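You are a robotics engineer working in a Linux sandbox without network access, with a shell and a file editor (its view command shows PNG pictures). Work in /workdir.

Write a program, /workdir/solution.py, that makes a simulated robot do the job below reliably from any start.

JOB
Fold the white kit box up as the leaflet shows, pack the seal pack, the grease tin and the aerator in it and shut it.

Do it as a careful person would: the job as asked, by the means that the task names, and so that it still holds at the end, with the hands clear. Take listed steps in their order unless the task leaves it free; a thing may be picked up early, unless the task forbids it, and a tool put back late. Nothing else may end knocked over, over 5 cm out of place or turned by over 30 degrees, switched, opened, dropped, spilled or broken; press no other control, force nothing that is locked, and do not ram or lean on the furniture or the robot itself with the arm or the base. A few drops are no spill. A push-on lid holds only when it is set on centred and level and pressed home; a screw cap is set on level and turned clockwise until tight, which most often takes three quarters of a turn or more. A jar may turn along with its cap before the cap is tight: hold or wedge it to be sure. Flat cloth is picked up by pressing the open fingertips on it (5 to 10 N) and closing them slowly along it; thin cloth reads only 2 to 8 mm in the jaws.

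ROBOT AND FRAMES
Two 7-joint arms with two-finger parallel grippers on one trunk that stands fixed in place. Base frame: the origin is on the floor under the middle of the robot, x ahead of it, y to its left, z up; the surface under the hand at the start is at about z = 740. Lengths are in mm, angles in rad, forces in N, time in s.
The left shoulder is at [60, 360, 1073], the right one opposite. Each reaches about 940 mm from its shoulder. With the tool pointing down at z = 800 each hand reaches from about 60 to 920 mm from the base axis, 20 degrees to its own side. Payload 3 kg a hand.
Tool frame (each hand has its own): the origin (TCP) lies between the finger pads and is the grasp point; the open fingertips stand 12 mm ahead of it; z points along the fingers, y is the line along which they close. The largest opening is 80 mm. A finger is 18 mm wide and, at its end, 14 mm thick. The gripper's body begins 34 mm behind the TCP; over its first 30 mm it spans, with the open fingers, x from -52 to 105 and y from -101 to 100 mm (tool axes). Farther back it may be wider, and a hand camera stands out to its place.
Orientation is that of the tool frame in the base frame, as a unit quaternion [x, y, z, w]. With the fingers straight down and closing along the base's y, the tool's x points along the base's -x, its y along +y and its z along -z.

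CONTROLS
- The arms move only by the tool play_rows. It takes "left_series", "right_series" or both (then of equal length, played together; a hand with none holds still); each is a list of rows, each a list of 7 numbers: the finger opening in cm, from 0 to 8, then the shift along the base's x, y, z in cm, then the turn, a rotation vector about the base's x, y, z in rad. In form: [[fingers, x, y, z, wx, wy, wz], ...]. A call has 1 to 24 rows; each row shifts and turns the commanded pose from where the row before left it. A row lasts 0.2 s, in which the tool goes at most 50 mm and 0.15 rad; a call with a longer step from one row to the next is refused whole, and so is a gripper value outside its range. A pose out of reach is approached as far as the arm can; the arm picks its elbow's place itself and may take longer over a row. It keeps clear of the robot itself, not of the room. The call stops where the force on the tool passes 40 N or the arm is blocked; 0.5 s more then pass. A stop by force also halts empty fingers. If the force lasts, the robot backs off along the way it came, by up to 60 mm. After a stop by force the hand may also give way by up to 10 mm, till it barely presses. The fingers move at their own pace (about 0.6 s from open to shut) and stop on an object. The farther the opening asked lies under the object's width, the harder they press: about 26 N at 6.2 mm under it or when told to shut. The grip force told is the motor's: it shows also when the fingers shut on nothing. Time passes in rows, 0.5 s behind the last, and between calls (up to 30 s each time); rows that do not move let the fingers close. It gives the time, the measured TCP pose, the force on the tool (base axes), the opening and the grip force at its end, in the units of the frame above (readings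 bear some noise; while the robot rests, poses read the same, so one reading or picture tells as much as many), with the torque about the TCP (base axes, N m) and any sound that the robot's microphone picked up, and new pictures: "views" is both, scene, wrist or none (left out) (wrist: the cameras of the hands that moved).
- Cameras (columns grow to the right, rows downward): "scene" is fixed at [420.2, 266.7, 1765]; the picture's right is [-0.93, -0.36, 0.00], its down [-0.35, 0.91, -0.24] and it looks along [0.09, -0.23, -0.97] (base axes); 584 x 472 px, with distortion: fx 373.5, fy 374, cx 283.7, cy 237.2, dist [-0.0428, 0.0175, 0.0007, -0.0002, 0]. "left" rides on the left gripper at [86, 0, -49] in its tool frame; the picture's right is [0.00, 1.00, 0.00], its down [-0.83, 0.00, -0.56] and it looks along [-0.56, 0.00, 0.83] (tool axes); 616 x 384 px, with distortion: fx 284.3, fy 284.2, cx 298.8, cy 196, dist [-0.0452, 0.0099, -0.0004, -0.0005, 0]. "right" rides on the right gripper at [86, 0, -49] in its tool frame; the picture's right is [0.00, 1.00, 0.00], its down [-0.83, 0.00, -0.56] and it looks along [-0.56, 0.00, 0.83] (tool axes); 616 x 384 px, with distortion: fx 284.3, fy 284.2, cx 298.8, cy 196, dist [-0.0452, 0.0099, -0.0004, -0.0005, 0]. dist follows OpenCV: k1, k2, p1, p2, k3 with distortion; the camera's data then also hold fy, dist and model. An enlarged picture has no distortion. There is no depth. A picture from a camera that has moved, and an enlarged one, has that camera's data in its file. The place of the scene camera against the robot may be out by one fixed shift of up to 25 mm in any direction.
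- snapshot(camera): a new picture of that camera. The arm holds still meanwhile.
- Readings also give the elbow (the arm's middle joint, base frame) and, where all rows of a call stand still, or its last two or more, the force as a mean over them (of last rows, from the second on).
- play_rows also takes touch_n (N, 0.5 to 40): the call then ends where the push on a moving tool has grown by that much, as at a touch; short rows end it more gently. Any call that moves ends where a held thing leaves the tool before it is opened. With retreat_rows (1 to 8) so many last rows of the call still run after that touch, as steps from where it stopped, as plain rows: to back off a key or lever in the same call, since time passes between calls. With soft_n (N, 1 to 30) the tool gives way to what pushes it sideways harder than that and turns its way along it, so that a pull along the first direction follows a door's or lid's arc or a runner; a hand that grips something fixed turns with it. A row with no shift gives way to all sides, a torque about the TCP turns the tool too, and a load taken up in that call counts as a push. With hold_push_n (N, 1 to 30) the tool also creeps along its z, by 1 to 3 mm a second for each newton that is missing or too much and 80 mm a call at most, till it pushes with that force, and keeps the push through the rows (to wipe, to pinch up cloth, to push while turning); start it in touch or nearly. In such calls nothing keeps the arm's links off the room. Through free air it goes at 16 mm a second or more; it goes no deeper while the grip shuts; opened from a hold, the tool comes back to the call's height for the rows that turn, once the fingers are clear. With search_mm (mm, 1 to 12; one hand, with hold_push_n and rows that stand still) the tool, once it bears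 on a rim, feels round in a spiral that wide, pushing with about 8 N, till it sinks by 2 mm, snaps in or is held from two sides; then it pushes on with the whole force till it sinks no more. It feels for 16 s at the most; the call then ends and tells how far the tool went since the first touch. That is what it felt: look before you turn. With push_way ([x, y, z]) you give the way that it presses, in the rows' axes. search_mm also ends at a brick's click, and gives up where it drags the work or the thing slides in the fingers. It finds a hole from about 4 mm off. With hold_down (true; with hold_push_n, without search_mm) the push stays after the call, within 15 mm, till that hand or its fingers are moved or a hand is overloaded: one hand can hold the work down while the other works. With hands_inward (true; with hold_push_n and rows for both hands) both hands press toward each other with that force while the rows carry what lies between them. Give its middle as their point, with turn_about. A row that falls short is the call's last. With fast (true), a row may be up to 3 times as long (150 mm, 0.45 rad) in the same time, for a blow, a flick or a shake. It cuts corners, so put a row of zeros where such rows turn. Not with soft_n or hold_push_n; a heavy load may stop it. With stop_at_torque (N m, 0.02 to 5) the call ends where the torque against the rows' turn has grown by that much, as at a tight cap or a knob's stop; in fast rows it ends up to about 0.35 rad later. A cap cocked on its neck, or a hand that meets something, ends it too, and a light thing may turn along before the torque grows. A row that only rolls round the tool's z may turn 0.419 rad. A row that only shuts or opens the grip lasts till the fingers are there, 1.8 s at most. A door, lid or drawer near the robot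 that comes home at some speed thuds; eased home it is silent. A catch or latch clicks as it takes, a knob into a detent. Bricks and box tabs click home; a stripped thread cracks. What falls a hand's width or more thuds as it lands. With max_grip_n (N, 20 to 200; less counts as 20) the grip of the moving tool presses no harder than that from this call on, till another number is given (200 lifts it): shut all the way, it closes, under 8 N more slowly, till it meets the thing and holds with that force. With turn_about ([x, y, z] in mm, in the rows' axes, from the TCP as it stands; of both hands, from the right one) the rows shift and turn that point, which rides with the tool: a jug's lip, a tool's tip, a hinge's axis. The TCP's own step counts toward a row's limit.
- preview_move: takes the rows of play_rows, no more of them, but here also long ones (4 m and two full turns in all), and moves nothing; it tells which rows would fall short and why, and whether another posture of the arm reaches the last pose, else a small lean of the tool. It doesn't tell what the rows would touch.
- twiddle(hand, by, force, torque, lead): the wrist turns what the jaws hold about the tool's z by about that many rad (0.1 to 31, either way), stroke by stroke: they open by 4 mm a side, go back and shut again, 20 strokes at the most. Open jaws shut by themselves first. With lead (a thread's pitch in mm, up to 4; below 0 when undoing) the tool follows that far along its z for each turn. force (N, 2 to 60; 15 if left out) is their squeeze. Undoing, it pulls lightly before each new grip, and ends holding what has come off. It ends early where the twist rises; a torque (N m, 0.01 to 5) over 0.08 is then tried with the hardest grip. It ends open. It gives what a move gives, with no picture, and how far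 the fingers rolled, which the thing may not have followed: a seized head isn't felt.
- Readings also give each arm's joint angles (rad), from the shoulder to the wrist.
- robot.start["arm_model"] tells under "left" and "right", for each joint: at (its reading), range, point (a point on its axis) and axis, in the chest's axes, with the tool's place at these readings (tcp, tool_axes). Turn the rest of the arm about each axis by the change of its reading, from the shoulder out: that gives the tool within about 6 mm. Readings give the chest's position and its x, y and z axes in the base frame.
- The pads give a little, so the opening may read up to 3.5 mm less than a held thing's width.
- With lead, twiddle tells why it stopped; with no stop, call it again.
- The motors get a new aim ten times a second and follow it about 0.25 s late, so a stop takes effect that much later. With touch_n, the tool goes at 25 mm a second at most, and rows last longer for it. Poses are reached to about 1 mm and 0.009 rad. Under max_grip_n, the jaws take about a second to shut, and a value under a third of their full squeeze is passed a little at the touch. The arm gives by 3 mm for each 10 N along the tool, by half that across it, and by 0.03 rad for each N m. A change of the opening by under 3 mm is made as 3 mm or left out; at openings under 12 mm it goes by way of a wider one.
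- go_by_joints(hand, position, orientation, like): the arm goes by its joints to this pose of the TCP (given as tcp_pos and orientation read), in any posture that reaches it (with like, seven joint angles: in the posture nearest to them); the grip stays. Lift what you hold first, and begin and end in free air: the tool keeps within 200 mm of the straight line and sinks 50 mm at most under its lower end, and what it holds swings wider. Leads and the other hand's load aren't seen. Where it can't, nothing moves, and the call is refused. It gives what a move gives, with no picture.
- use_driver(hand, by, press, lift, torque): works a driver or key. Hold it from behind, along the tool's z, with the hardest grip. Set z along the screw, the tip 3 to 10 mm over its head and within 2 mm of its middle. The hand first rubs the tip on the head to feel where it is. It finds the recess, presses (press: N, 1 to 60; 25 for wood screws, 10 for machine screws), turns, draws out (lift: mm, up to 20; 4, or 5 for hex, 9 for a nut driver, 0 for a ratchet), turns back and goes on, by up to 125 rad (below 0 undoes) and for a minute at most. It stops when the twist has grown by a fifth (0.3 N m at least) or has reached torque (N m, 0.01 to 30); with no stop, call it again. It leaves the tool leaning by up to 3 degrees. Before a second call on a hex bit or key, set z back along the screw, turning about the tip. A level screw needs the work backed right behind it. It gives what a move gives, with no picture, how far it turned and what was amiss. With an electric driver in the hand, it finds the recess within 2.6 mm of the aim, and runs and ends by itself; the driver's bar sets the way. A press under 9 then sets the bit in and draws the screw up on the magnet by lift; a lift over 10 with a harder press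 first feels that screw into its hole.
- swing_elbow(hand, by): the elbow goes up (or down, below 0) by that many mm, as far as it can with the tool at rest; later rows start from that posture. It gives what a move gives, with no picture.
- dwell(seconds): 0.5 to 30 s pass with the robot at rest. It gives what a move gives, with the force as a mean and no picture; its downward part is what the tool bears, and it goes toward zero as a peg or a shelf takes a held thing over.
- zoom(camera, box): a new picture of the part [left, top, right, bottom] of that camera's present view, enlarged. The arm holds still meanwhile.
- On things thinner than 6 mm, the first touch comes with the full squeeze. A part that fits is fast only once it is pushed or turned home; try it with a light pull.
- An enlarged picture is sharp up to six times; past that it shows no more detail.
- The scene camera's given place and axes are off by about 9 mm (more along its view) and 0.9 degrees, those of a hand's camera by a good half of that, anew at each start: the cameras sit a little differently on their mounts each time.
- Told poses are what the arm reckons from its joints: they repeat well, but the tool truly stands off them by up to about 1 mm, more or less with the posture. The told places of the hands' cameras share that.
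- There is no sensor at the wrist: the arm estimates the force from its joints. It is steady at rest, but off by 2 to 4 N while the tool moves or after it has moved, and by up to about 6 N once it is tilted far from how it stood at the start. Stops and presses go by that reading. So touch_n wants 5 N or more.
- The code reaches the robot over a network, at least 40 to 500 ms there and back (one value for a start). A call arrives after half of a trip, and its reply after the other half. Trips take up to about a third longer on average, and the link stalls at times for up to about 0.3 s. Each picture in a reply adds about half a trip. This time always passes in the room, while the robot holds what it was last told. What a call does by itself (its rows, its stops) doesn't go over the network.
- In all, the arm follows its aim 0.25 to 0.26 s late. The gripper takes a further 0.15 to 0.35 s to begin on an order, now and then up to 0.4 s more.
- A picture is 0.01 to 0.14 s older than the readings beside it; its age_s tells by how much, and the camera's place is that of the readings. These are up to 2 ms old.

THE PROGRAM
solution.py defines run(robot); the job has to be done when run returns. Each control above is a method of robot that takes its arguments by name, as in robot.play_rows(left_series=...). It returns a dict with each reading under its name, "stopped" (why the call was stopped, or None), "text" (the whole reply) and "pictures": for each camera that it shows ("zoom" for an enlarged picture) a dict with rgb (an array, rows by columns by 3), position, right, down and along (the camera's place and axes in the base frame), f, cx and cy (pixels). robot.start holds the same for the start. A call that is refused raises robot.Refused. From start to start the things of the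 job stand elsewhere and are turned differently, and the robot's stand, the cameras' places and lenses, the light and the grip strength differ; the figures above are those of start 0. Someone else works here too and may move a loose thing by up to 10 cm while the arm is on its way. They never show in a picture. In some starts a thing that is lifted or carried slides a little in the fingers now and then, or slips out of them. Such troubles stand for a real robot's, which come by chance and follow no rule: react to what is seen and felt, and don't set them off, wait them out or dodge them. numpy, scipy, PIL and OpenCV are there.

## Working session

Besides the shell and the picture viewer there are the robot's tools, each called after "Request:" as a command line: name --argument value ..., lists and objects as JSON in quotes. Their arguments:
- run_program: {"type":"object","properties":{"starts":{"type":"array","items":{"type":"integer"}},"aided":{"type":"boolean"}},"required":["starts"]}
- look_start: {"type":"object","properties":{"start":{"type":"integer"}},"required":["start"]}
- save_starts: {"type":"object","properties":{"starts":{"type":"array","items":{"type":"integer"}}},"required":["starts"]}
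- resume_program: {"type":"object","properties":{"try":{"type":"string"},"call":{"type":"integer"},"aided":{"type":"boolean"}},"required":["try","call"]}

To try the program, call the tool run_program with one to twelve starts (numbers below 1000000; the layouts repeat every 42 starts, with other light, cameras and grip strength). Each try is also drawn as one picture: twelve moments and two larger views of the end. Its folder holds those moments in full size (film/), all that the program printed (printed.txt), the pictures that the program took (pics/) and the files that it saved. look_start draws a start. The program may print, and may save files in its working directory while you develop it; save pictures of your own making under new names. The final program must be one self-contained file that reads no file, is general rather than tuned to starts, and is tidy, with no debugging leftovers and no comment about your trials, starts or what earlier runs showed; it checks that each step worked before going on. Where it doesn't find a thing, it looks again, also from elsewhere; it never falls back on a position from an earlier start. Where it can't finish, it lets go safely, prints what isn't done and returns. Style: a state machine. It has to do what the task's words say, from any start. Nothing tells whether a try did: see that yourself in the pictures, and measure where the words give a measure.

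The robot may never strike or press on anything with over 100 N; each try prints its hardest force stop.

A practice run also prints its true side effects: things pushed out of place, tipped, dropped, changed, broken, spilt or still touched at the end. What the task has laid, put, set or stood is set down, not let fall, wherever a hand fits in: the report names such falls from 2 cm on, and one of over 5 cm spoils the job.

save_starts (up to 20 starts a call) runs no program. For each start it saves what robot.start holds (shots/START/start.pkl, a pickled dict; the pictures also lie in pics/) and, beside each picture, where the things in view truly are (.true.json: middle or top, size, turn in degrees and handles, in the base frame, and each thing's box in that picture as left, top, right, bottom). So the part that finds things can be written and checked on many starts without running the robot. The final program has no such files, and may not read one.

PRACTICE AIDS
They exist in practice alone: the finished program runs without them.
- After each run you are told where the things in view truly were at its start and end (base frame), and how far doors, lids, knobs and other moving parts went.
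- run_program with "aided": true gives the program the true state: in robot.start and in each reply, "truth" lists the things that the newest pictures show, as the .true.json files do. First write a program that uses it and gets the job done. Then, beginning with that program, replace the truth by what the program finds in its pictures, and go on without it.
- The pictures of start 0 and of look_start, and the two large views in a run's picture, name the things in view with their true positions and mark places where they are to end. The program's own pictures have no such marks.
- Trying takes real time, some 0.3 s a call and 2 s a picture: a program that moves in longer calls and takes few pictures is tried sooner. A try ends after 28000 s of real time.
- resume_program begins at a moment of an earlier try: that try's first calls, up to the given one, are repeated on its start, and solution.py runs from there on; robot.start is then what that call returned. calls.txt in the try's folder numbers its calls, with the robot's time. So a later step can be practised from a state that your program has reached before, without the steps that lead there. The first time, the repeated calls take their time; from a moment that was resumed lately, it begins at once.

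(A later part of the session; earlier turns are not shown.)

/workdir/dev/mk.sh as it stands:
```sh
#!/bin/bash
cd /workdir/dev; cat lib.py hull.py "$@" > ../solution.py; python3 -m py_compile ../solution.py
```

View /workdir/runs/097_start77/film.png

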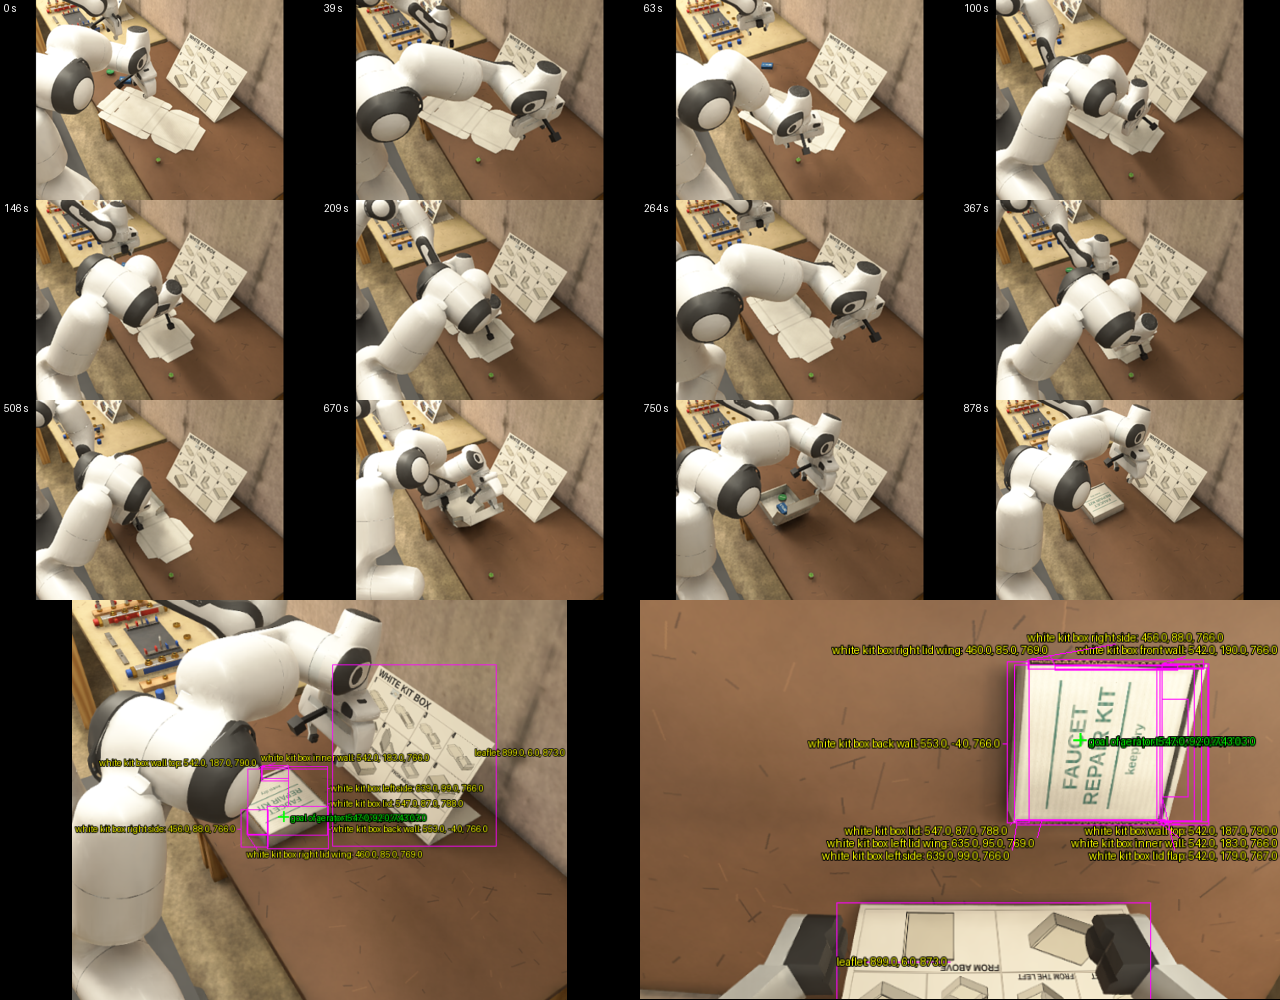

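```bash
cd /workdir/src; cat c_see.py; cat mk.sh
```

```text
# ---------------------------------------------------------------------------- seeing

BENCH_COLOUR = vec(130, 91, 64)
MOUNT_SPREAD = vec(5, 5, 5, 0.01, 0.01, 0.01)       # how far a hand camera may sit off: mm, rad


def is_bench(rgb):
    r, g, b = np.moveaxis(rgb, -1, 0)
    return (g > 0.6 * r) & (g < 0.8 * r) & (b > 0.38 * r) & (b < 0.64 * r) & (r > 35)


def is_floor(rgb):
    r, g, b = np.moveaxis(rgb, -1, 0)
    return (g >= 0.8 * r) & (g < 1.02 * r) & (b > 0.45 * r) & (b < 0.78 * r) & (r > 45)


def is_card(rgb):
    r, g, b = np.moveaxis(rgb, -1, 0)
    return (g > 0.85 * r) & (g < 1.1 * r) & (b > 0.68 * r) & (b < 1.15 * r) & (b > 75)


def is_blue(rgb):
    r, g, b = np.moveaxis(rgb, -1, 0)
    return (b > 1.15 * r + 8) & (b > g)


def is_green(rgb):
    r, g, b = np.moveaxis(rgb, -1, 0)
    return (g > 1.08 * r) & (g > 1.2 * b) & (g > 60)


def fill(mask, polygons):
    for polygon in polygons:
        cv2.fillPoly(mask, [np.int32(np.round(polygon * 16))], 1, shift=4)
    return mask


class View:
    """A hand camera's picture, its colours balanced on the bench top."""

    def __init__(self, hand, picture, mounts):
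        self.hand, self.camera, self.mounts = hand, picture, mounts
        self.position = np.array(picture["position"], float)
        self.axes = np.column_stack([picture[k] for k in ("right", "down", "along")])
        rgb = picture["rgb"].astype(np.float32)
        r, g, b = np.moveaxis(rgb, -1, 0)
        brown = (g > 0.58 * r) & (g < 0.82 * r) & (b > 0.38 * r) & (b < 0.66 * r) & (r > 50)
        if brown.sum() > 3000:
            rgb *= np.float32(BENCH_COLOUR / np.median(rgb[brown], axis=0))
        self.rgb = rgb
        self.size = vec(rgb.shape[1], rgb.shape[0])
        self.evidence = np.float32(is_card(rgb)) - np.float32(is_bench(rgb))

    def project(self, points, mount=None):
        """Pixels of points in the base frame, and whether each lies in the picture."""
        mount = self.mounts[self.hand] if mount is None else mount
        camera = self.camera
        p = ((points - self.position) @ self.axes - mount[:3]) @ Rotation.from_rotvec(mount[3:]).as_matrix()
        depth = np.maximum(p[..., 2], 5.0)
        x, y = p[..., 0] / depth, p[..., 1] / depth
        r2 = np.minimum(x * x + y * y, 2.5)
        k1, k2, p1, p2, k3 = camera["dist"]
        radial = 1 + r2 * (k1 + r2 * (k2 + r2 * k3))
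        column = camera["cx"] + camera["f"] * (x * radial + 2 * p1 * x * y + p2 * (r2 + 2 * np.minimum(x * x, r2)))
        row = camera["cy"] + camera["fy"] * (y * radial + 2 * p2 * x * y + p1 * (r2 + 2 * np.minimum(y * y, r2)))
        pixels = np.stack([column, row], -1)
        return pixels, (p[..., 2] > 30) & np.all((pixels > 3) & (pixels < self.size - 4), axis=-1)

    def sample(self, pixels):
        pixels = np.float32(pixels)
        return cv2.remap(self.rgb, pixels[..., 0], pixels[..., 1], cv2.INTER_LINEAR)

    def colours(self, grid):
        """The picture's colour at a grid of points in the base frame; black where it doesn't reach."""
        pixels, seen = self.project(grid)
        return self.sample(pixels) * seen[..., None]

    def silhouette(self, box):
        rims = [np.linspace(outline, np.roll(outline, -1, 0), 4, endpoint=False, axis=1).reshape(-1, 3)
                for outline in box.outlines()]
        pixels = np.clip(self.project(np.vstack(rims))[0], -3000, 3000)
        return fill(np.zeros(self.rgb.shape[:2], np.uint8), np.split(pixels, np.cumsum([len(r) for r in rims])[:-1]))

    def edges(self, box, reach):
        """Follow the box's silhouette and find the step from card to ground within `reach` pixels of it."""
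        names, flat, ahead, outer = [], [], [], []
        for name, (matrix, shift) in box.placements().items():
            _, points, normals = RIMS[name]
            facing = (self.position - matrix @ points[0] - shift) @ matrix[:, 2]
            points = points + UP * math.copysign(CARD / 2, facing)
            names += [name] * len(points)
            flat.append(points)
            ahead.append((points + np.cross(UP, normals)) @ matrix.T + shift)
            outer.append((points + normals) @ matrix.T + shift)
        flat = np.vstack(flat)
        pixels, seen = self.project(place_points(box, names, flat))
        normals = (self.project(np.vstack(ahead))[0] - pixels) @ vec((0, 1), (-1, 0))
        normals /= np.linalg.norm(normals, axis=1, keepdims=True) + 1e-9
        normals *= np.sign(np.sum(normals * (self.project(np.vstack(outer))[0] - pixels), 1, keepdims=True))
        mask = self.silhouette(box)
        for gap in (2.5, 6):
            beside = np.int32(np.clip(np.round(pixels + gap * normals), 0, self.size - 1))
            seen &= mask[beside[:, 1], beside[:, 0]] == 0
        if not seen.any():
            return Edges([], flat[seen], pixels[seen], normals[seen], np.zeros(0), 0)
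        index = np.flatnonzero(seen)
        pixels, normals = pixels[index], normals[index]

        offsets = np.arange(-reach - 5, reach + 7.1, 0.5)
        profile = self.sample(pixels[:, None] + offsets[None, :, None] * normals[:, None])
        card, ground, blue = is_card(profile), is_bench(profile) | is_floor(profile), profile[..., 2]
        k = np.arange(10, len(offsets) - 14)
        drop = blue[:, k - 2] - blue[:, k + 2]
        card &= ~ground | (blue > 1.5 * blue[:, -1:])
        valid = card[:, k - 5] & card[:, k - 3] & (ground[:, k + 8] | ground[:, k + 13]) & ~card[:, k + 5]
        best = np.argmax(np.where(valid, drop, 0), axis=1)
        rows = np.arange(len(best))
        good = valid[rows, best] & (drop[rows, best] > 18)
        around = k[best][:, None] + np.arange(-3, 4)
        slope = np.maximum(blue[rows[:, None], around - 1] - blue[rows[:, None], around + 1], 1e-3) ** 2
        off = np.sum(slope * offsets[around], 1) / slope.sum(1)
        return Edges([names[i] for i in index[good]], flat[index[good]],
                     (pixels + off[:, None] * normals)[good], normals[good], off[good], len(index))


Edges = namedtuple("Edges", "names flat pixels normals off tried")


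def place_points(box, names, flat):
    """Base-frame places of points that are given on the flat blank, each with its panel's name."""
    placed, points, start = box.placements(), np.empty_like(flat), 0
    for name, run in itertools.groupby(names):
        end = start + len(list(run))
        points[start:end] = flat[start:end] @ placed[name][0].T + placed[name][1]
        start = end
    return points


def fit_box(views, box, free, reaches=(10, 5, 2.5), calibrate=False):
    """Move the `free` values of the box, and with `calibrate` the cameras' mounts, onto the edges seen."""
    mounts = views[0].mounts
    hands = sorted(mounts) if calibrate else []
    for reach in reaches:
        found = [(view, view.edges(box, reach)) for view in views]
        start = vec(*[box[name] for name in free])

        def unpack(x):
            tried = dict(mounts, **dict(zip(hands, x[len(free):].reshape(-1, 6) * MOUNT_SPREAD)))
            return box.changed(dict(zip(free, start + x[:len(free)]))), tried

        def misfit(x):
            moved, tried = unpack(x)
            parts = [x[:len(free)] * 0.05, x[len(free):] * 0.5]
            for view, edges in found:
                pixels = view.project(place_points(moved, edges.names, edges.flat), tried[view.hand])[0]
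                parts.append(np.sum((pixels - edges.pixels) * edges.normals, 1))
            return np.concatenate(parts)

        first = np.concatenate([np.zeros(len(free))] + [mounts[hand] / MOUNT_SPREAD for hand in hands])
        box, tried = unpack(least_squares(misfit, first, loss="cauchy", f_scale=reach / 4, max_nfev=12).x)
        box = box.changed({name: np.clip(box[name], -10, 100) for name in free if name not in PLACE})
        mounts.update(tried)
    return box


def support(views, box, panels=None):
    """How many points of the silhouette (of these panels) lie on an edge, and their share of all."""
    hits = tried = 0
    for view in views:
        edges = view.edges(box, 2.5)
        hits += sum(abs(off) < 1.5 and (panels is None or name in panels)
                    for name, off in zip(edges.names, edges.off))
        tried += edges.tried
    return hits, hits / max(tried, 1)


def likeliest(views, boxes, reach=8):
    """The one of these boxes whose silhouette has the most edge close by."""
    return max(boxes, key=lambda box: sum(np.sum(1 - abs(view.edges(box, reach).off) / (reach + 2))
                                          for view in views))


def cover(views, box):
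    """How much card lies within the box's silhouette, less how much bench."""
    return sum(cv2.sumElems(view.evidence * view.silhouette(box))[0] for view in views)


def slide_onto(views, box, free):
    """A coarse search from far off: change the box step by step for as long as more card gets covered."""
    moves = [move for move in ({"x": 1}, {"y": 1}, {"yaw": 0.3}, {"lid": 0.4}, {"back": 0.5, "lid": -0.5})
             if set(move) <= set(free)]
    best = cover(views, box)
    for step in (32, 16, 8, 4):
        while moves:
            boxes = [box.changed({name: box[name] + by * size for name, size in move.items()})
                     for move in moves for by in (step, -step)]
            scores = [cover(views, tried) for tried in boxes]
            if max(scores) <= best:
                break
            best, box = max(scores), boxes[np.argmax(scores)]
    return box


def find_box(views, box, free, seeds):
    """Fit the box from where it last was, with the likeliest of the seeds' creases; if that is poor, search wider."""
    boxes = [box.changed(seed) for seed in seeds] or [box]
    fits = [fit_box(views, likeliest(views, boxes), free)]
    if support(views, fits[0])[1] < 0.63:
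        for start in boxes[::len(boxes) // 4 + 1]:
            slid = slide_onto(views, start, free)
            fits.append(fit_box(views, likeliest(views, [slid] + [slid.changed(seed) for seed in seeds]), free,
                                reaches=(14, 10, 5, 2.5)))
    return max(fits, key=lambda fit: math.prod(support(views, fit)) * (abs(fit["yaw"] - box["yaw"]) < 40))


def level_grid(xs, ys, height):
    x, y = np.meshgrid(xs, ys, indexing="ij")
    return np.stack([x, y, np.full(x.shape, BENCH + height)], -1)


class BenchMap:
    """A plan of the bench in square cells, put together from several views."""

    CELL = 4.0
    XS, YS = np.arange(200, 1150, CELL), np.arange(-800, 800, CELL)

    def __init__(self, views):
        grid = level_grid(self.XS, self.YS, 1)
        self.points = grid[..., :2]
        colours = [view.colours(grid) for view in views]
        self.bench = np.any([is_bench(c) for c in colours], axis=0)
        self.floor = np.any([is_floor(c) for c in colours], axis=0)
        self.card = np.any([is_card(c) & (c[..., 2] > 125) for c in colours], axis=0) & ~self.bench

    def footprint(self, polygons):
        corner = vec(self.YS[0], self.XS[0])
        return fill(np.zeros(self.bench.shape, np.uint8), [(p[:, 1::-1] - corner) / self.CELL for p in polygons]) > 0

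    def distance_to(self, cells):
        return cv2.distanceTransform(np.uint8(~cells), cv2.DIST_L2, 5) * self.CELL

    def find_blank(self):
        """The flat blank that best matches the card, with bench all round it."""
        pad = 100
        evidence = np.pad(np.float32(self.card) - np.float32(self.bench), pad)
        best, found = -np.inf, None
        for yaw in range(0, 360, 3):
            outlines = Box({"x": 0, "y": 0, "yaw": yaw}).outlines()
            shape = fill(np.zeros((2 * pad + 1,) * 2, np.uint8), [p[:, 1::-1] / self.CELL + pad for p in outlines])
            pattern = 3 * np.float32(shape) - 2 * np.float32(cv2.dilate(shape, np.ones((11, 11), np.uint8)))
            _, score, _, (column, row) = cv2.minMaxLoc(cv2.matchTemplate(evidence, pattern, cv2.TM_CCORR))
            if score > best:
                best, found = score, Box({"x": self.XS[row], "y": self.YS[column], "yaw": yaw})
        return found

    def survey(self, box, items):
        """Find the bench's front edge, and the part of its top that only the job's things stand on."""
        covered = self.distance_to(self.footprint(box.outlines())) < 10
        for item in items:
            covered |= np.linalg.norm(self.points - item.place, axis=-1) < item.radius + 25
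        plain = cv2.morphologyEx(np.uint8(self.bench), cv2.MORPH_CLOSE, np.ones((3, 3), np.uint8))
        plain = cv2.morphologyEx(plain, cv2.MORPH_OPEN, np.ones((7, 15), np.uint8)) > 0
        _, labels, stats, _ = cv2.connectedComponentsWithStats(np.uint8(plain | covered), connectivity=4)
        top = labels == 1 + np.argmax(stats[1:, cv2.CC_STAT_AREA])
        rows = (top & plain).sum(1) + (covered.sum(1) * 0.5) > 0.3 * top.sum(1).max()
        rows &= (top & ~covered & self.floor).sum(1) < 0.4 * (top & ~covered).sum(1)
        self.edge = self.XS[np.argmax(rows)]
        top &= self.points[..., 0] >= self.edge
        self.top = cv2.morphologyEx(np.uint8(top), cv2.MORPH_CLOSE, np.ones((9, 9), np.uint8)) > 0
        self.tall = ~self.top & (self.points[..., 0] > self.edge + 150) & (abs(self.points[..., 1]) < 480)

    def depth(self, y_low, y_high):
        """Up to which x the bench is free between these two y."""
        blocked = ~self.top[:, (self.YS > y_low) & (self.YS < y_high)].all(1) & (self.XS > self.edge + 150)
        return self.XS[np.argmax(blocked)]


Kind = namedtuple("Kind", "colour yellowish length width face_area slot")
ITEMS = {
    "seal pack": Kind(is_blue, False, 70, 45, (2400, 6500), (0, 35)),
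    "grease tin": Kind(is_green, False, 48, 48, (1100, 2700), (35, -40)),
    "aerator": Kind(is_green, True, 24, 24, (110, 750), (-40, -40)),
}
ITEM_HEIGHT = 20.0
Item = namedtuple("Item", "name place heading radius")


def find_items(view, name, middle, span, cell=1.0):
    """All things round `middle` that show whole, with the item's colour and size and bench or card about them."""
    kind = ITEMS[name]
    grid = level_grid(*(np.arange(c - s, c + s, cell) for c, s in zip(middle, span)), ITEM_HEIGHT + 1)
    colours = view.colours(grid)
    mask = cv2.morphologyEx(np.uint8(kind.colour(colours)), cv2.MORPH_CLOSE, np.ones((3, 3), np.uint8))
    unseen = cv2.dilate(np.uint8(colours.sum(-1) == 0), np.ones((5, 5), np.uint8))
    found = []
    for contour in cv2.findContours(mask, cv2.RETR_EXTERNAL, cv2.CHAIN_APPROX_NONE)[0]:
        face = cv2.fillConvexPoly(np.zeros_like(mask), cv2.convexHull(contour), 1) > 0
        if not kind.face_area[0] < face.sum() * cell ** 2 < kind.face_area[1] or unseen[face].any():
            continue
        around = colours[cv2.dilate(np.uint8(face), np.ones((int(40 / cell),) * 2, np.uint8)) > face]
        red, _, blue = np.median(colours[face & (mask > 0)], axis=0)
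        if np.mean(is_bench(around) | is_card(around)) < 0.4 or (red > 1.25 * blue) != kind.yellowish:
            continue
        points = grid[face][:, :2]
        if kind.length == kind.width:
            found.append(Item(name, points.mean(0), None, kind.width / 2))
        else:
            found.append(Item(name, *fit_block(points, view.position, kind), math.hypot(kind.length, kind.width) / 2))
    return found


def fit_block(points, eye, kind):
    """Middle and heading of a block from its silhouette, which holds its top and the sides that show."""
    ways = np.array([(cos(a), sin(a)) for a in range(0, 360, 10)])
    extent = (points @ ways.T).max(0)
    shrink = ITEM_HEIGHT / (eye[2] - BENCH)
    corners = np.array([(a * kind.length / 2, b * kind.width / 2, 0) for a in (-1, 1) for b in (-1, 1)])

    def misfit(x):
        top = x[:2] + (corners @ turn(UP, x[2]).T)[:, :2]
        return (np.vstack([top, top + (eye[:2] - top) * shrink]) @ ways.T).max(0) + x[3] - extent

    fits = [least_squares(misfit, [*points.mean(0), heading, 0], loss="soft_l1") for heading in (0, 45, 90, 135)]
    x = min(fits, key=lambda fit: fit.cost).x
    return x[:2], x[2]


#!/bin/bash
cd /workdir/src; cat a_head.py b_box.py c_see.py d_arms.py e_job.py "$@" > ../solution.py; python3 -m py_compile ../solution.py
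```

```bash
cd /workdir/src; ./mk.sh; cd ..; awk 'length>120' solution.py | wc -l; wc -l solution.py; grep -nE 'truth|open\(|pickle|print\(' solution.py; python3 -m pyflakes solution.py 2>/dev/null; cp solution.py /tmp/final_v1.py
```

```text
0
1618 solution.py
397:    def footprint(self, polygons):
420:        covered = self.distance_to(self.footprint(box.outlines())) < 10
880:        return self.plan.distance_to(self.plan.footprint(outlines))
1608:            print("Not done:", ", ".join(STATES[STATES.index(name):]))
1614:            print(f"{name}: {trouble}")
1618:    print("The box is folded, packed and shut.")
```

Request:
run_program --starts '[100,101,102,103,104,105,106,107,108,109,110,111]'

```text
start 100: the program ran to its end; ended at 880 s after 383 calls; force stops 0; side effects: none; picture: runs/098_start100/film.png
truly, at the start (base frame, mm): white kit box middle [595.0, 16.0, 741.0], turned 179.0 degrees; seal pack middle [482.0, 419.0, 750.0], turned -103.0 degrees; white kit box inside top [595.0, 14.0, 743.0], turned 179.0 degrees; grease tin middle [461.0, 301.0, 750.0], turned -56.0 degrees; aerator middle [447.0, -335.0, 749.0], turned -102.0 degrees; white kit box left lid wing middle [695.0, -226.0, 741.0], turned to 0.0 degrees (shut 90.0, open 0.0); white kit box lid middle [590.0, -221.0, 741.0], turned to 0.0 degrees (shut 90.0, open 0.0); white kit box left back ear middle [708.0, -107.0, 741.0], turned to 0.0 degrees (shut 90.0, open 0.0); white kit box back wall middle [592.0, -105.0, 741.0], turned to -0.0 degrees (shut 90.0, open 0.0); white kit box lid flap middle [587.0, -332.0, 741.0], turned to 0.0 degrees (shut 90.0, open 0.0); white kit box right lid wing middle [484.0, -221.0, 741.0], turned to 0.0 degrees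 (shut 90.0, open 0.0); white kit box right back ear middle [477.0, -102.0, 741.0], turned to 0.0 degrees (shut 90.0, open 0.0); white kit box left side middle [711.0, 13.0, 741.0], turned to 0.0 degrees (shut 90.0, open 0.0); leaflet middle [886.0, 29.0, 873.0], turned -103.0 degrees; white kit box inner wall middle [600.0, 191.0, 741.0], turned to 0.0 degrees (shut 90.0, open 0.0); white kit box right side middle [480.0, 18.0, 741.0], turned to 0.0 degrees (shut 90.0, open 0.0)
truly, at the end (base frame, mm): white kit box inside top [520.0, 98.0, 743.0], turned -180.0 degrees; white kit box wall top middle [520.0, 193.0, 790.0], turned to 85.6 degrees (shut 90.0, open 0.0); white kit box lid flap middle [520.0, 186.0, 768.0], turned to 89.7 degrees (shut 90.0, open 0.0); white kit box front wall middle [520.0, 196.0, 766.0], turned to 89.4 degrees (shut 90.0, open 0.0); white kit box inner wall middle [520.0, 189.0, 766.0], turned to 93.6 degrees (shut 90.0, open 0.0); white kit box lid middle [520.0, 94.0, 789.0], turned to 90.5 degrees (shut 90.0, open 0.0); white kit box left lid wing middle [608.0, 98.0, 770.0], turned to 87.7 degrees (shut 90.0, open 0.0); white kit box left side middle [612.0, 100.0, 766.0], turned to 89.2 degrees (shut 90.0, open 0.0); white kit box back wall middle [521.0, 3.0, 766.0], turned to 90.0 degrees (shut 90.0, open 0.0); white kit box right lid wing middle [433.0, 97.0, 770.0], turned to 87.8 degrees (shut 90.0, open 0.0); white kit box right side middle [429.0, 99.0, 766.0], turned to 89.9 degrees (shut 90.0, open 0.0); leaflet middle [886.0, 29.0, 873.0], turned -103.0 degrees
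truly, parts that move: white kit box left lid wing turns from 90 (shut) to 0 (open) degrees: 0 at the start, 0 to 103.4 on the way, 87.7 at the end; white kit box lid turns from 90 (shut) to 0 (open) degrees: 0 at the start, -1.6 to 90.5 on the way, 90.5 at the end; white kit box left back ear turns from 90 (shut) to 0 (open) degrees: 0 at the start, -12.2 to 135.3 on the way, 89.8 at the end; white kit box back wall turns from 90 (shut) to 0 (open) degrees: -0 at the start, -3.1 to 90.5 on the way, 90 at the end; white kit box lid flap turns from 90 (shut) to 0 (open) degrees: 0 at the start, -15.6 to 108.9 on the way, 89.7 at the end; white kit box right lid wing turns from 90 (shut) to 0 (open) degrees: 0 at the start, 0 to 107.8 on the way, 87.8 at the end; white kit box right back ear turns from 90 (shut) to 0 (open) degrees: 0 at the start, -13.7 to 135.2 on the way, 89.6 at the end; white kit box left side turns from 90 (shut) to 0 (open) degrees: 0 at the start, 0 to 141.7 on the way, 89.2 at the end
The box is folded, packed and shut.

start 101: the program ran to its end; ended at 890 s after 408 calls; force stops 0; side effects: none; picture: runs/098_start101/film.png
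truly, at the start (base frame, mm): white kit box middle [654.0, 20.0, 741.0], turned -17.0 degrees; seal pack middle [480.0, 241.0, 750.0], turned -156.0 degrees; white kit box inside top [654.0, 21.0, 743.0], turned -17.0 degrees; grease tin middle [569.0, 372.0, 750.0], turned -121.0 degrees; aerator middle [608.0, -270.0, 749.0], turned 168.0 degrees; white kit box left lid wing middle [623.0, 280.0, 741.0], turned to 0.0 degrees (shut 90.0, open 0.0); white kit box inner wall middle [603.0, -148.0, 741.0], turned to 0.0 degrees (shut 90.0, open 0.0); white kit box left back ear middle [579.0, 169.0, 741.0], turned to 0.0 degrees (shut 90.0, open 0.0); white kit box wall top middle [611.0, -122.0, 741.0], turned to -0.0 degrees (shut 90.0, open 0.0); white kit box front wall middle [619.0, -96.0, 741.0], turned to -0.0 degrees (shut 90.0, open 0.0); white kit box left front ear middle [508.0, -63.0, 741.0], turned to -0.0 degrees (shut 90.0, open 0.0); white kit box lid middle [723.0, 246.0, 741.0], turned to 0.0 degrees (shut 90.0, open 0.0); white kit box right front ear middle [729.0, -131.0, 741.0], turned to -0.0 degrees (shut 90.0, open 0.0); white kit box lid flap middle [756.0, 352.0, 741.0], turned to 0.0 degrees (shut 90.0, open 0.0); white kit box back wall middle [689.0, 135.0, 741.0], turned to -0.0 degrees (shut 90.0, open 0.0); white kit box left side middle [543.0, 54.0, 741.0], turned to 0.0 degrees (shut 90.0, open 0.0)
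truly, at the end (base frame, mm): white kit box inside top [559.0, -93.0, 743.0], turned -3.0 degrees; white kit box wall top middle [554.0, -188.0, 790.0], turned to 85.9 degrees (shut 90.0, open 0.0); white kit box lid flap middle [554.0, -181.0, 769.0], turned to 89.7 degrees (shut 90.0, open 0.0); white kit box front wall middle [554.0, -192.0, 766.0], turned to 89.4 degrees (shut 90.0, open 0.0); white kit box inner wall middle [554.0, -185.0, 766.0], turned to 93.2 degrees (shut 90.0, open 0.0); white kit box lid middle [559.0, -90.0, 789.0], turned to 90.4 degrees (shut 90.0, open 0.0); white kit box right lid wing middle [647.0, -98.0, 770.0], turned to 87.7 degrees (shut 90.0, open 0.0); white kit box right side middle [651.0, -100.0, 766.0], turned to 89.2 degrees (shut 90.0, open 0.0); white kit box back wall middle [565.0, 1.0, 766.0], turned to 90.0 degrees (shut 90.0, open 0.0); white kit box left lid wing middle [472.0, -88.0, 770.0], turned to 87.8 degrees (shut 90.0, open 0.0); white kit box left side middle [468.0, -90.0, 766.0], turned to 89.9 degrees (shut 90.0, open 0.0); leaflet middle [936.0, 108.0, 873.0], turned -100.0 degrees
truly, parts that move: white kit box left lid wing turns from 90 (shut) to 0 (open) degrees: 0 at the start, 0 to 105.1 on the way, 87.8 at the end; white kit box inner wall turns from 90 (shut) to 0 (open) degrees: 0 at the start, 0 to 108.4 on the way, 93.2 at the end; white kit box left back ear turns from 90 (shut) to 0 (open) degrees: 0 at the start, -18.5 to 135.7 on the way, 89.6 at the end; white kit box wall top turns from 90 (shut) to 0 (open) degrees: -0 at the start, -0 to 97.2 on the way, 85.9 at the end; white kit box front wall turns from 90 (shut) to 0 (open) degrees: -0 at the start, -0 to 91.2 on the way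, 89.4 at the end; white kit box left front ear turns from 90 (shut) to 0 (open) degrees: -0 at the start, -18.2 to 134.4 on the way, 89.6 at the end; white kit box lid turns from 90 (shut) to 0 (open) degrees: 0 at the start, -1.6 to 90.4 on the way, 90.4 at the end; white kit box right front ear turns from 90 (shut) to 0 (open) degrees: -0 at the start, -12.8 to 134.4 on the way, 89.6 at the end
The box is folded, packed and shut.

start 102: the program ran to its end; ended at 704 s after 380 calls; force stops 0; side effects: none; picture: runs/098_start102/film.png
truly, at the start (base frame, mm): white kit box middle [642.0, -35.0, 741.0], turned 0.0 degrees; seal pack middle [592.0, 412.0, 750.0], turned 116.0 degrees; white kit box inside top [642.0, -33.0, 743.0], turned 0.0 degrees; grease tin middle [780.0, 403.0, 750.0], turned -37.0 degrees; aerator middle [673.0, -355.0, 749.0], turned -19.0 degrees; white kit box left front ear middle [526.0, -157.0, 741.0], turned to -0.0 degrees (shut 90.0, open 0.0); white kit box front wall middle [642.0, -155.0, 741.0], turned to -0.0 degrees (shut 90.0, open 0.0); white kit box wall top middle [642.0, -183.0, 741.0], turned to -0.0 degrees (shut 90.0, open 0.0); white kit box inner wall middle [642.0, -210.0, 741.0], turned to 0.0 degrees (shut 90.0, open 0.0); white kit box left lid wing middle [535.0, 205.0, 741.0], turned to 0.0 degrees (shut 90.0, open 0.0); white kit box left side middle [526.0, -35.0, 741.0], turned to 0.0 degrees (shut 90.0, open 0.0); white kit box lid flap middle [641.0, 313.0, 741.0], turned to 0.0 degrees (shut 90.0, open 0.0); white kit box right front ear middle [757.0, -157.0, 741.0], turned to -0.0 degrees (shut 90.0, open 0.0); white kit box lid middle [641.0, 202.0, 741.0], turned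 to 0.0 degrees (shut 90.0, open 0.0); white kit box right side middle [757.0, -34.0, 741.0], turned to 0.0 degrees (shut 90.0, open 0.0); white kit box left back ear middle [526.0, 85.0, 741.0], turned to 0.0 degrees (shut 90.0, open 0.0)
truly, at the end (base frame, mm): white kit box inside top [554.0, -87.0, 743.0], turned 0.0 degrees; white kit box wall top middle [554.0, -182.0, 790.0], turned to 85.0 degrees (shut 90.0, open 0.0); white kit box lid flap middle [554.0, -175.0, 770.0], turned to 90.2 degrees (shut 90.0, open 0.0); white kit box front wall middle [554.0, -186.0, 766.0], turned to 89.4 degrees (shut 90.0, open 0.0); white kit box inner wall middle [554.0, -179.0, 766.0], turned to 94.1 degrees (shut 90.0, open 0.0); white kit box lid middle [554.0, -84.0, 789.0], turned to 90.0 degrees (shut 90.0, open 0.0); white kit box right lid wing middle [642.0, -87.0, 771.0], turned to 87.6 degrees (shut 90.0, open 0.0); white kit box right side middle [646.0, -89.0, 766.0], turned to 89.1 degrees (shut 90.0, open 0.0); white kit box back wall middle [555.0, 8.0, 766.0], turned to 90.1 degrees (shut 90.0, open 0.0); white kit box left lid wing middle [467.0, -87.0, 771.0], turned to 87.8 degrees (shut 90.0, open 0.0); white kit box left side middle [463.0, -89.0, 766.0], turned to 90.0 degrees (shut 90.0, open 0.0); leaflet middle [933.0, 19.0, 873.0], turned -99.0 degrees
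truly, parts that move: white kit box left front ear turns from 90 (shut) to 0 (open) degrees: -0 at the start, -21.2 to 134.4 on the way, 89.6 at the end; white kit box front wall turns from 90 (shut) to 0 (open) degrees: -0 at the start, -0 to 91.2 on the way, 89.4 at the end; white kit box wall top turns from 90 (shut) to 0 (open) degrees: -0 at the start, -0 to 97.3 on the way, 85 at the end; white kit box inner wall turns from 90 (shut) to 0 (open) degrees: 0 at the start, 0 to 108.7 on the way, 94.1 at the end; white kit box left lid wing turns from 90 (shut) to 0 (open) degrees: 0 at the start, -0.2 to 104.7 on the way, 87.8 at the end; white kit box left side turns from 90 (shut) to 0 (open) degrees: 0 at the start, 0 to 145.4 on the way, 90 at the end; white kit box lid flap turns from 90 (shut) to 0 (open) degrees: 0 at the start, -16.6 to 109.4 on the way, 90.2 at the end; white kit box right front ear turns from 90 (shut) to 0 (open) degrees: -0 at the start, -9.6 to 134.7 on the way, 89.6 at the end
The box is folded, packed and shut.

start 103: the program ran to its end; ended at 864 s after 358 calls; force stops 0; side effects: none; picture: runs/098_start103/film.png
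truly, at the start (base frame, mm): white kit box middle [705.0, 72.0, 741.0], turned 180.0 degrees; seal pack middle [728.0, 508.0, 750.0], turned -107.0 degrees; white kit box inside top [705.0, 70.0, 743.0], turned 180.0 degrees; grease tin middle [624.0, 325.0, 750.0], turned -73.0 degrees; aerator middle [845.0, -350.0, 749.0], turned 3.0 degrees; white kit box right back ear middle [589.0, -48.0, 741.0], turned to 0.0 degrees (shut 90.0, open 0.0); white kit box right lid wing middle [599.0, -167.0, 741.0], turned to 0.0 degrees (shut 90.0, open 0.0); white kit box back wall middle [705.0, -49.0, 741.0], turned to -0.0 degrees (shut 90.0, open 0.0); white kit box lid middle [705.0, -164.0, 741.0], turned to 0.0 degrees (shut 90.0, open 0.0); white kit box right side middle [589.0, 72.0, 741.0], turned to 0.0 degrees (shut 90.0, open 0.0); white kit box right front ear middle [590.0, 195.0, 741.0], turned to -0.0 degrees (shut 90.0, open 0.0); white kit box lid flap middle [705.0, -275.0, 741.0], turned to 0.0 degrees (shut 90.0, open 0.0); white kit box left lid wing middle [810.0, -168.0, 741.0], turned to 0.0 degrees (shut 90.0, open 0.0); white kit box left back ear middle [820.0, -48.0, 741.0], turned to 0.0 degrees (shut 90.0, open 0.0); white kit box inner wall middle [705.0, 247.0, 741.0], turned to 0.0 degrees (shut 90.0, open 0.0); white kit box wall top middle [705.0, 220.0, 741.0], turned to -0.0 degrees (shut 90.0, open 0.0)
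truly, at the end (base frame, mm): white kit box inside top [593.0, 91.0, 743.0], turned -179.0 degrees; white kit box wall top middle [592.0, 186.0, 790.0], turned to 87.1 degrees (shut 90.0, open 0.0); white kit box front wall middle [591.0, 189.0, 766.0], turned to 89.4 degrees (shut 90.0, open 0.0); white kit box inner wall middle [592.0, 182.0, 766.0], turned to 92.1 degrees (shut 90.0, open 0.0); white kit box lid flap middle [592.0, 179.0, 766.0], turned to 89.2 degrees (shut 90.0, open 0.0); white kit box lid middle [593.0, 88.0, 788.0], turned to 91.1 degrees (shut 90.0, open 0.0); white kit box left lid wing middle [681.0, 92.0, 769.0], turned to 87.7 degrees (shut 90.0, open 0.0); white kit box left side middle [685.0, 94.0, 766.0], turned to 89.3 degrees (shut 90.0, open 0.0); white kit box back wall middle [595.0, -4.0, 766.0], turned to 90.1 degrees (shut 90.0, open 0.0); white kit box right lid wing middle [505.0, 89.0, 769.0], turned to 87.8 degrees (shut 90.0, open 0.0); white kit box right side middle [501.0, 91.0, 766.0], turned to 89.9 degrees (shut 90.0, open 0.0); leaflet middle [972.0, 59.0, 873.0], turned -98.0 degrees
truly, parts that move: white kit box right back ear turns from 90 (shut) to 0 (open) degrees: 0 at the start, -13.2 to 135.7 on the way, 89.7 at the end; white kit box right lid wing turns from 90 (shut) to 0 (open) degrees: 0 at the start, 0 to 104.8 on the way, 87.8 at the end; white kit box back wall turns from 90 (shut) to 0 (open) degrees: -0 at the start, -3.3 to 90.5 on the way, 90.1 at the end; white kit box lid turns from 90 (shut) to 0 (open) degrees: 0 at the start, -1.6 to 91.1 on the way, 91.1 at the end; white kit box right side turns from 90 (shut) to 0 (open) degrees: 0 at the start, -0.2 to 142.2 on the way, 89.9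 at the end; white kit box right front ear turns from 90 (shut) to 0 (open) degrees: -0 at the start, -12.9 to 134.6 on the way, 89.6 at the end; white kit box lid flap turns from 90 (shut) to 0 (open) degrees: 0 at the start, -14.5 to 106.5 on the way, 89.2 at the end; white kit box left lid wing turns from 90 (shut) to 0 (open) degrees: 0 at the start, 0 to 102.2 on the way, 87.7 at the end
The box is folded, packed and shut.

start 104: the program ran to its end; ended at 804 s after 406 calls; force stops 0; side effects: none; picture: runs/098_start104/film.png
truly, at the start (base frame, mm): white kit box middle [650.0, 85.0, 741.0], turned 147.0 degrees; seal pack middle [516.0, 333.0, 750.0], turned 173.0 degrees; white kit box inside top [649.0, 84.0, 743.0], turned 147.0 degrees; grease tin middle [563.0, 534.0, 750.0], turned 111.0 degrees; aerator middle [594.0, -304.0, 749.0], turned 164.0 degrees; white kit box right lid wing middle [431.0, -58.0, 741.0], turned to 0.0 degrees (shut 90.0, open 0.0); white kit box lid middle [521.0, -113.0, 741.0], turned to 0.0 degrees (shut 90.0, open 0.0); white kit box right back ear middle [488.0, 47.0, 741.0], turned to 0.0 degrees (shut 90.0, open 0.0); white kit box back wall middle [584.0, -16.0, 741.0], turned to -0.0 degrees (shut 90.0, open 0.0); white kit box lid flap middle [461.0, -206.0, 741.0], turned to 0.0 degrees (shut 90.0, open 0.0); white kit box left lid wing middle [608.0, -173.0, 741.0], turned to 0.0 degrees (shut 90.0, open 0.0); white kit box left back ear middle [681.0, -79.0, 741.0], turned to 0.0 degrees (shut 90.0, open 0.0); white kit box right side middle [553.0, 148.0, 741.0], turned to 0.0 degrees (shut 90.0, open 0.0); white kit box right front ear middle [620.0, 251.0, 741.0], turned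 to -0.0 degrees (shut 90.0, open 0.0); white kit box left side middle [747.0, 22.0, 741.0], turned to 0.0 degrees (shut 90.0, open 0.0); white kit box front wall middle [716.0, 186.0, 741.0], turned to -0.0 degrees (shut 90.0, open 0.0)
truly, at the end (base frame, mm): white kit box inside top [571.0, 94.0, 743.0], turned -180.0 degrees; white kit box wall top middle [571.0, 190.0, 790.0], turned to 85.1 degrees (shut 90.0, open 0.0); white kit box front wall middle [570.0, 193.0, 766.0], turned to 89.4 degrees (shut 90.0, open 0.0); white kit box lid flap middle [571.0, 182.0, 768.0], turned to 87.9 degrees (shut 90.0, open 0.0); white kit box inner wall middle [571.0, 186.0, 766.0], turned to 94.1 degrees (shut 90.0, open 0.0); white kit box lid middle [571.0, 90.0, 788.0], turned to 92.0 degrees (shut 90.0, open 0.0); white kit box left lid wing middle [658.0, 93.0, 770.0], turned to 87.7 degrees (shut 90.0, open 0.0); white kit box left side middle [663.0, 96.0, 766.0], turned to 89.2 degrees (shut 90.0, open 0.0); white kit box back wall middle [571.0, -1.0, 766.0], turned to 88.6 degrees (shut 90.0, open 0.0); white kit box right lid wing middle [483.0, 93.0, 770.0], turned to 87.8 degrees (shut 90.0, open 0.0); white kit box right side middle [479.0, 96.0, 766.0], turned to 89.9 degrees (shut 90.0, open 0.0); leaflet middle [934.0, 127.0, 873.0], turned -99.0 degrees
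truly, parts that move: white kit box right lid wing turns from 90 (shut) to 0 (open) degrees: 0 at the start, 0 to 105.2 on the way, 87.8 at the end; white kit box lid turns from 90 (shut) to 0 (open) degrees: 0 at the start, -1.6 to 92 on the way, 92 at the end; white kit box right back ear turns from 90 (shut) to 0 (open) degrees: 0 at the start, -22.4 to 135 on the way, 89.5 at the end; white kit box back wall turns from 90 (shut) to 0 (open) degrees: -0 at the start, -2.8 to 90.5 on the way, 88.6 at the end; white kit box lid flap turns from 90 (shut) to 0 (open) degrees: 0 at the start, -15.4 to 107 on the way, 87.9 at the end; white kit box left lid wing turns from 90 (shut) to 0 (open) degrees: 0 at the start, 0 to 103.5 on the way, 87.7 at the end; white kit box left back ear turns from 90 (shut) to 0 (open) degrees: 0 at the start, -8.9 to 135 on the way, 89.7 at the end; white kit box right side turns from 90 (shut) to 0 (open) degrees: 0 at the start, 0 to 145.7 on the way, 89.9 at the end
The box is folded, packed and shut.

start 105: the program ran to its end; ended at 845 s after 435 calls; force stops 1, the hardest at 40 N; side effects: none; picture: runs/098_start105/film.png
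truly, at the start (base frame, mm): white kit box middle [654.0, 49.0, 741.0], turned -172.0 degrees; seal pack middle [711.0, 483.0, 750.0], turned 3.0 degrees; white kit box inside top [655.0, 47.0, 743.0], turned -172.0 degrees; grease tin middle [762.0, 272.0, 750.0], turned 14.0 degrees; aerator middle [565.0, -376.0, 749.0], turned -30.0 degrees; white kit box right front ear middle [522.0, 153.0, 741.0], turned to -0.0 degrees (shut 90.0, open 0.0); white kit box right lid wing middle [585.0, -203.0, 741.0], turned to 0.0 degrees (shut 90.0, open 0.0); white kit box inner wall middle [629.0, 222.0, 741.0], turned to 0.0 degrees (shut 90.0, open 0.0); white kit box right back ear middle [558.0, -87.0, 741.0], turned to 0.0 degrees (shut 90.0, open 0.0); white kit box wall top middle [633.0, 196.0, 741.0], turned to -0.0 degrees (shut 90.0, open 0.0); white kit box front wall middle [637.0, 169.0, 741.0], turned to -0.0 degrees (shut 90.0, open 0.0); white kit box lid middle [689.0, -185.0, 741.0], turned to 0.0 degrees (shut 90.0, open 0.0); white kit box back wall middle [672.0, -71.0, 741.0], turned to -0.0 degrees (shut 90.0, open 0.0); white kit box right side middle [540.0, 32.0, 741.0], turned to 0.0 degrees (shut 90.0, open 0.0); white kit box lid flap middle [705.0, -295.0, 741.0], turned to 0.0 degrees (shut 90.0, open 0.0); white kit box left front ear middle [751.0, 187.0, 741.0], turned to -0.0 degrees (shut 90.0, open 0.0)
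truly, at the end (base frame, mm): white kit box inside top [585.0, 96.0, 743.0], turned -177.0 degrees; white kit box wall top middle [580.0, 191.0, 790.0], turned to 85.6 degrees (shut 90.0, open 0.0); white kit box lid flap middle [580.0, 183.0, 768.0], turned to 89.5 degrees (shut 90.0, open 0.0); white kit box front wall middle [580.0, 194.0, 766.0], turned to 89.4 degrees (shut 90.0, open 0.0); white kit box inner wall middle [580.0, 187.0, 766.0], turned to 93.5 degrees (shut 90.0, open 0.0); white kit box lid middle [586.0, 92.0, 789.0], turned to 90.7 degrees (shut 90.0, open 0.0); white kit box left lid wing middle [673.0, 100.0, 770.0], turned to 87.7 degrees (shut 90.0, open 0.0); white kit box left side middle [677.0, 102.0, 766.0], turned to 89.2 degrees (shut 90.0, open 0.0); white kit box back wall middle [591.0, 1.0, 766.0], turned to 89.8 degrees (shut 90.0, open 0.0); white kit box right lid wing middle [498.0, 90.0, 770.0], turned to 87.8 degrees (shut 90.0, open 0.0); white kit box right side middle [494.0, 92.0, 766.0], turned to 90.0 degrees (shut 90.0, open 0.0); leaflet middle [984.0, 138.0, 873.0], turned -91.0 degrees
truly, parts that move: white kit box right front ear turns from 90 (shut) to 0 (open) degrees: -0 at the start, -19.9 to 134.5 on the way, 89.6 at the end; white kit box right lid wing turns from 90 (shut) to 0 (open) degrees: 0 at the start, -0.2 to 105.1 on the way, 87.8 at the end; white kit box inner wall turns from 90 (shut) to 0 (open) degrees: 0 at the start, 0 to 110.7 on the way, 93.5 at the end; white kit box right back ear turns from 90 (shut) to 0 (open) degrees: 0 at the start, -20.3 to 135.3 on the way, 89.6 at the end; white kit box wall top turns from 90 (shut) to 0 (open) degrees: -0 at the start, -0 to 97.3 on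 the way, 85.6 at the end; white kit box front wall turns from 90 (shut) to 0 (open) degrees: -0 at the start, -0 to 91.2 on the way, 89.4 at the end; white kit box lid turns from 90 (shut) to 0 (open) degrees: 0 at the start, -1.6 to 90.7 on the way, 90.7 at the end; white kit box back wall turns from 90 (shut) to 0 (open) degrees: -0 at the start, -2.9 to 90.5 on the way, 89.8 at the end
clear: stopped in row 5 (left hand): the held thing left the tool; the commanded pose is now the measured one
pack: stopped in row 23 (left hand): the held thing left the tool; the commanded pose is now the measured one
pack: stopped in row 4 (left hand): the held thing left the tool; the commanded pose is now the measured one
The box is folded, packed and shut.

start 106: the program ran to its end; ended at 820 s after 438 calls; force stops 0; side effects: none; picture: runs/098_start106/film.png
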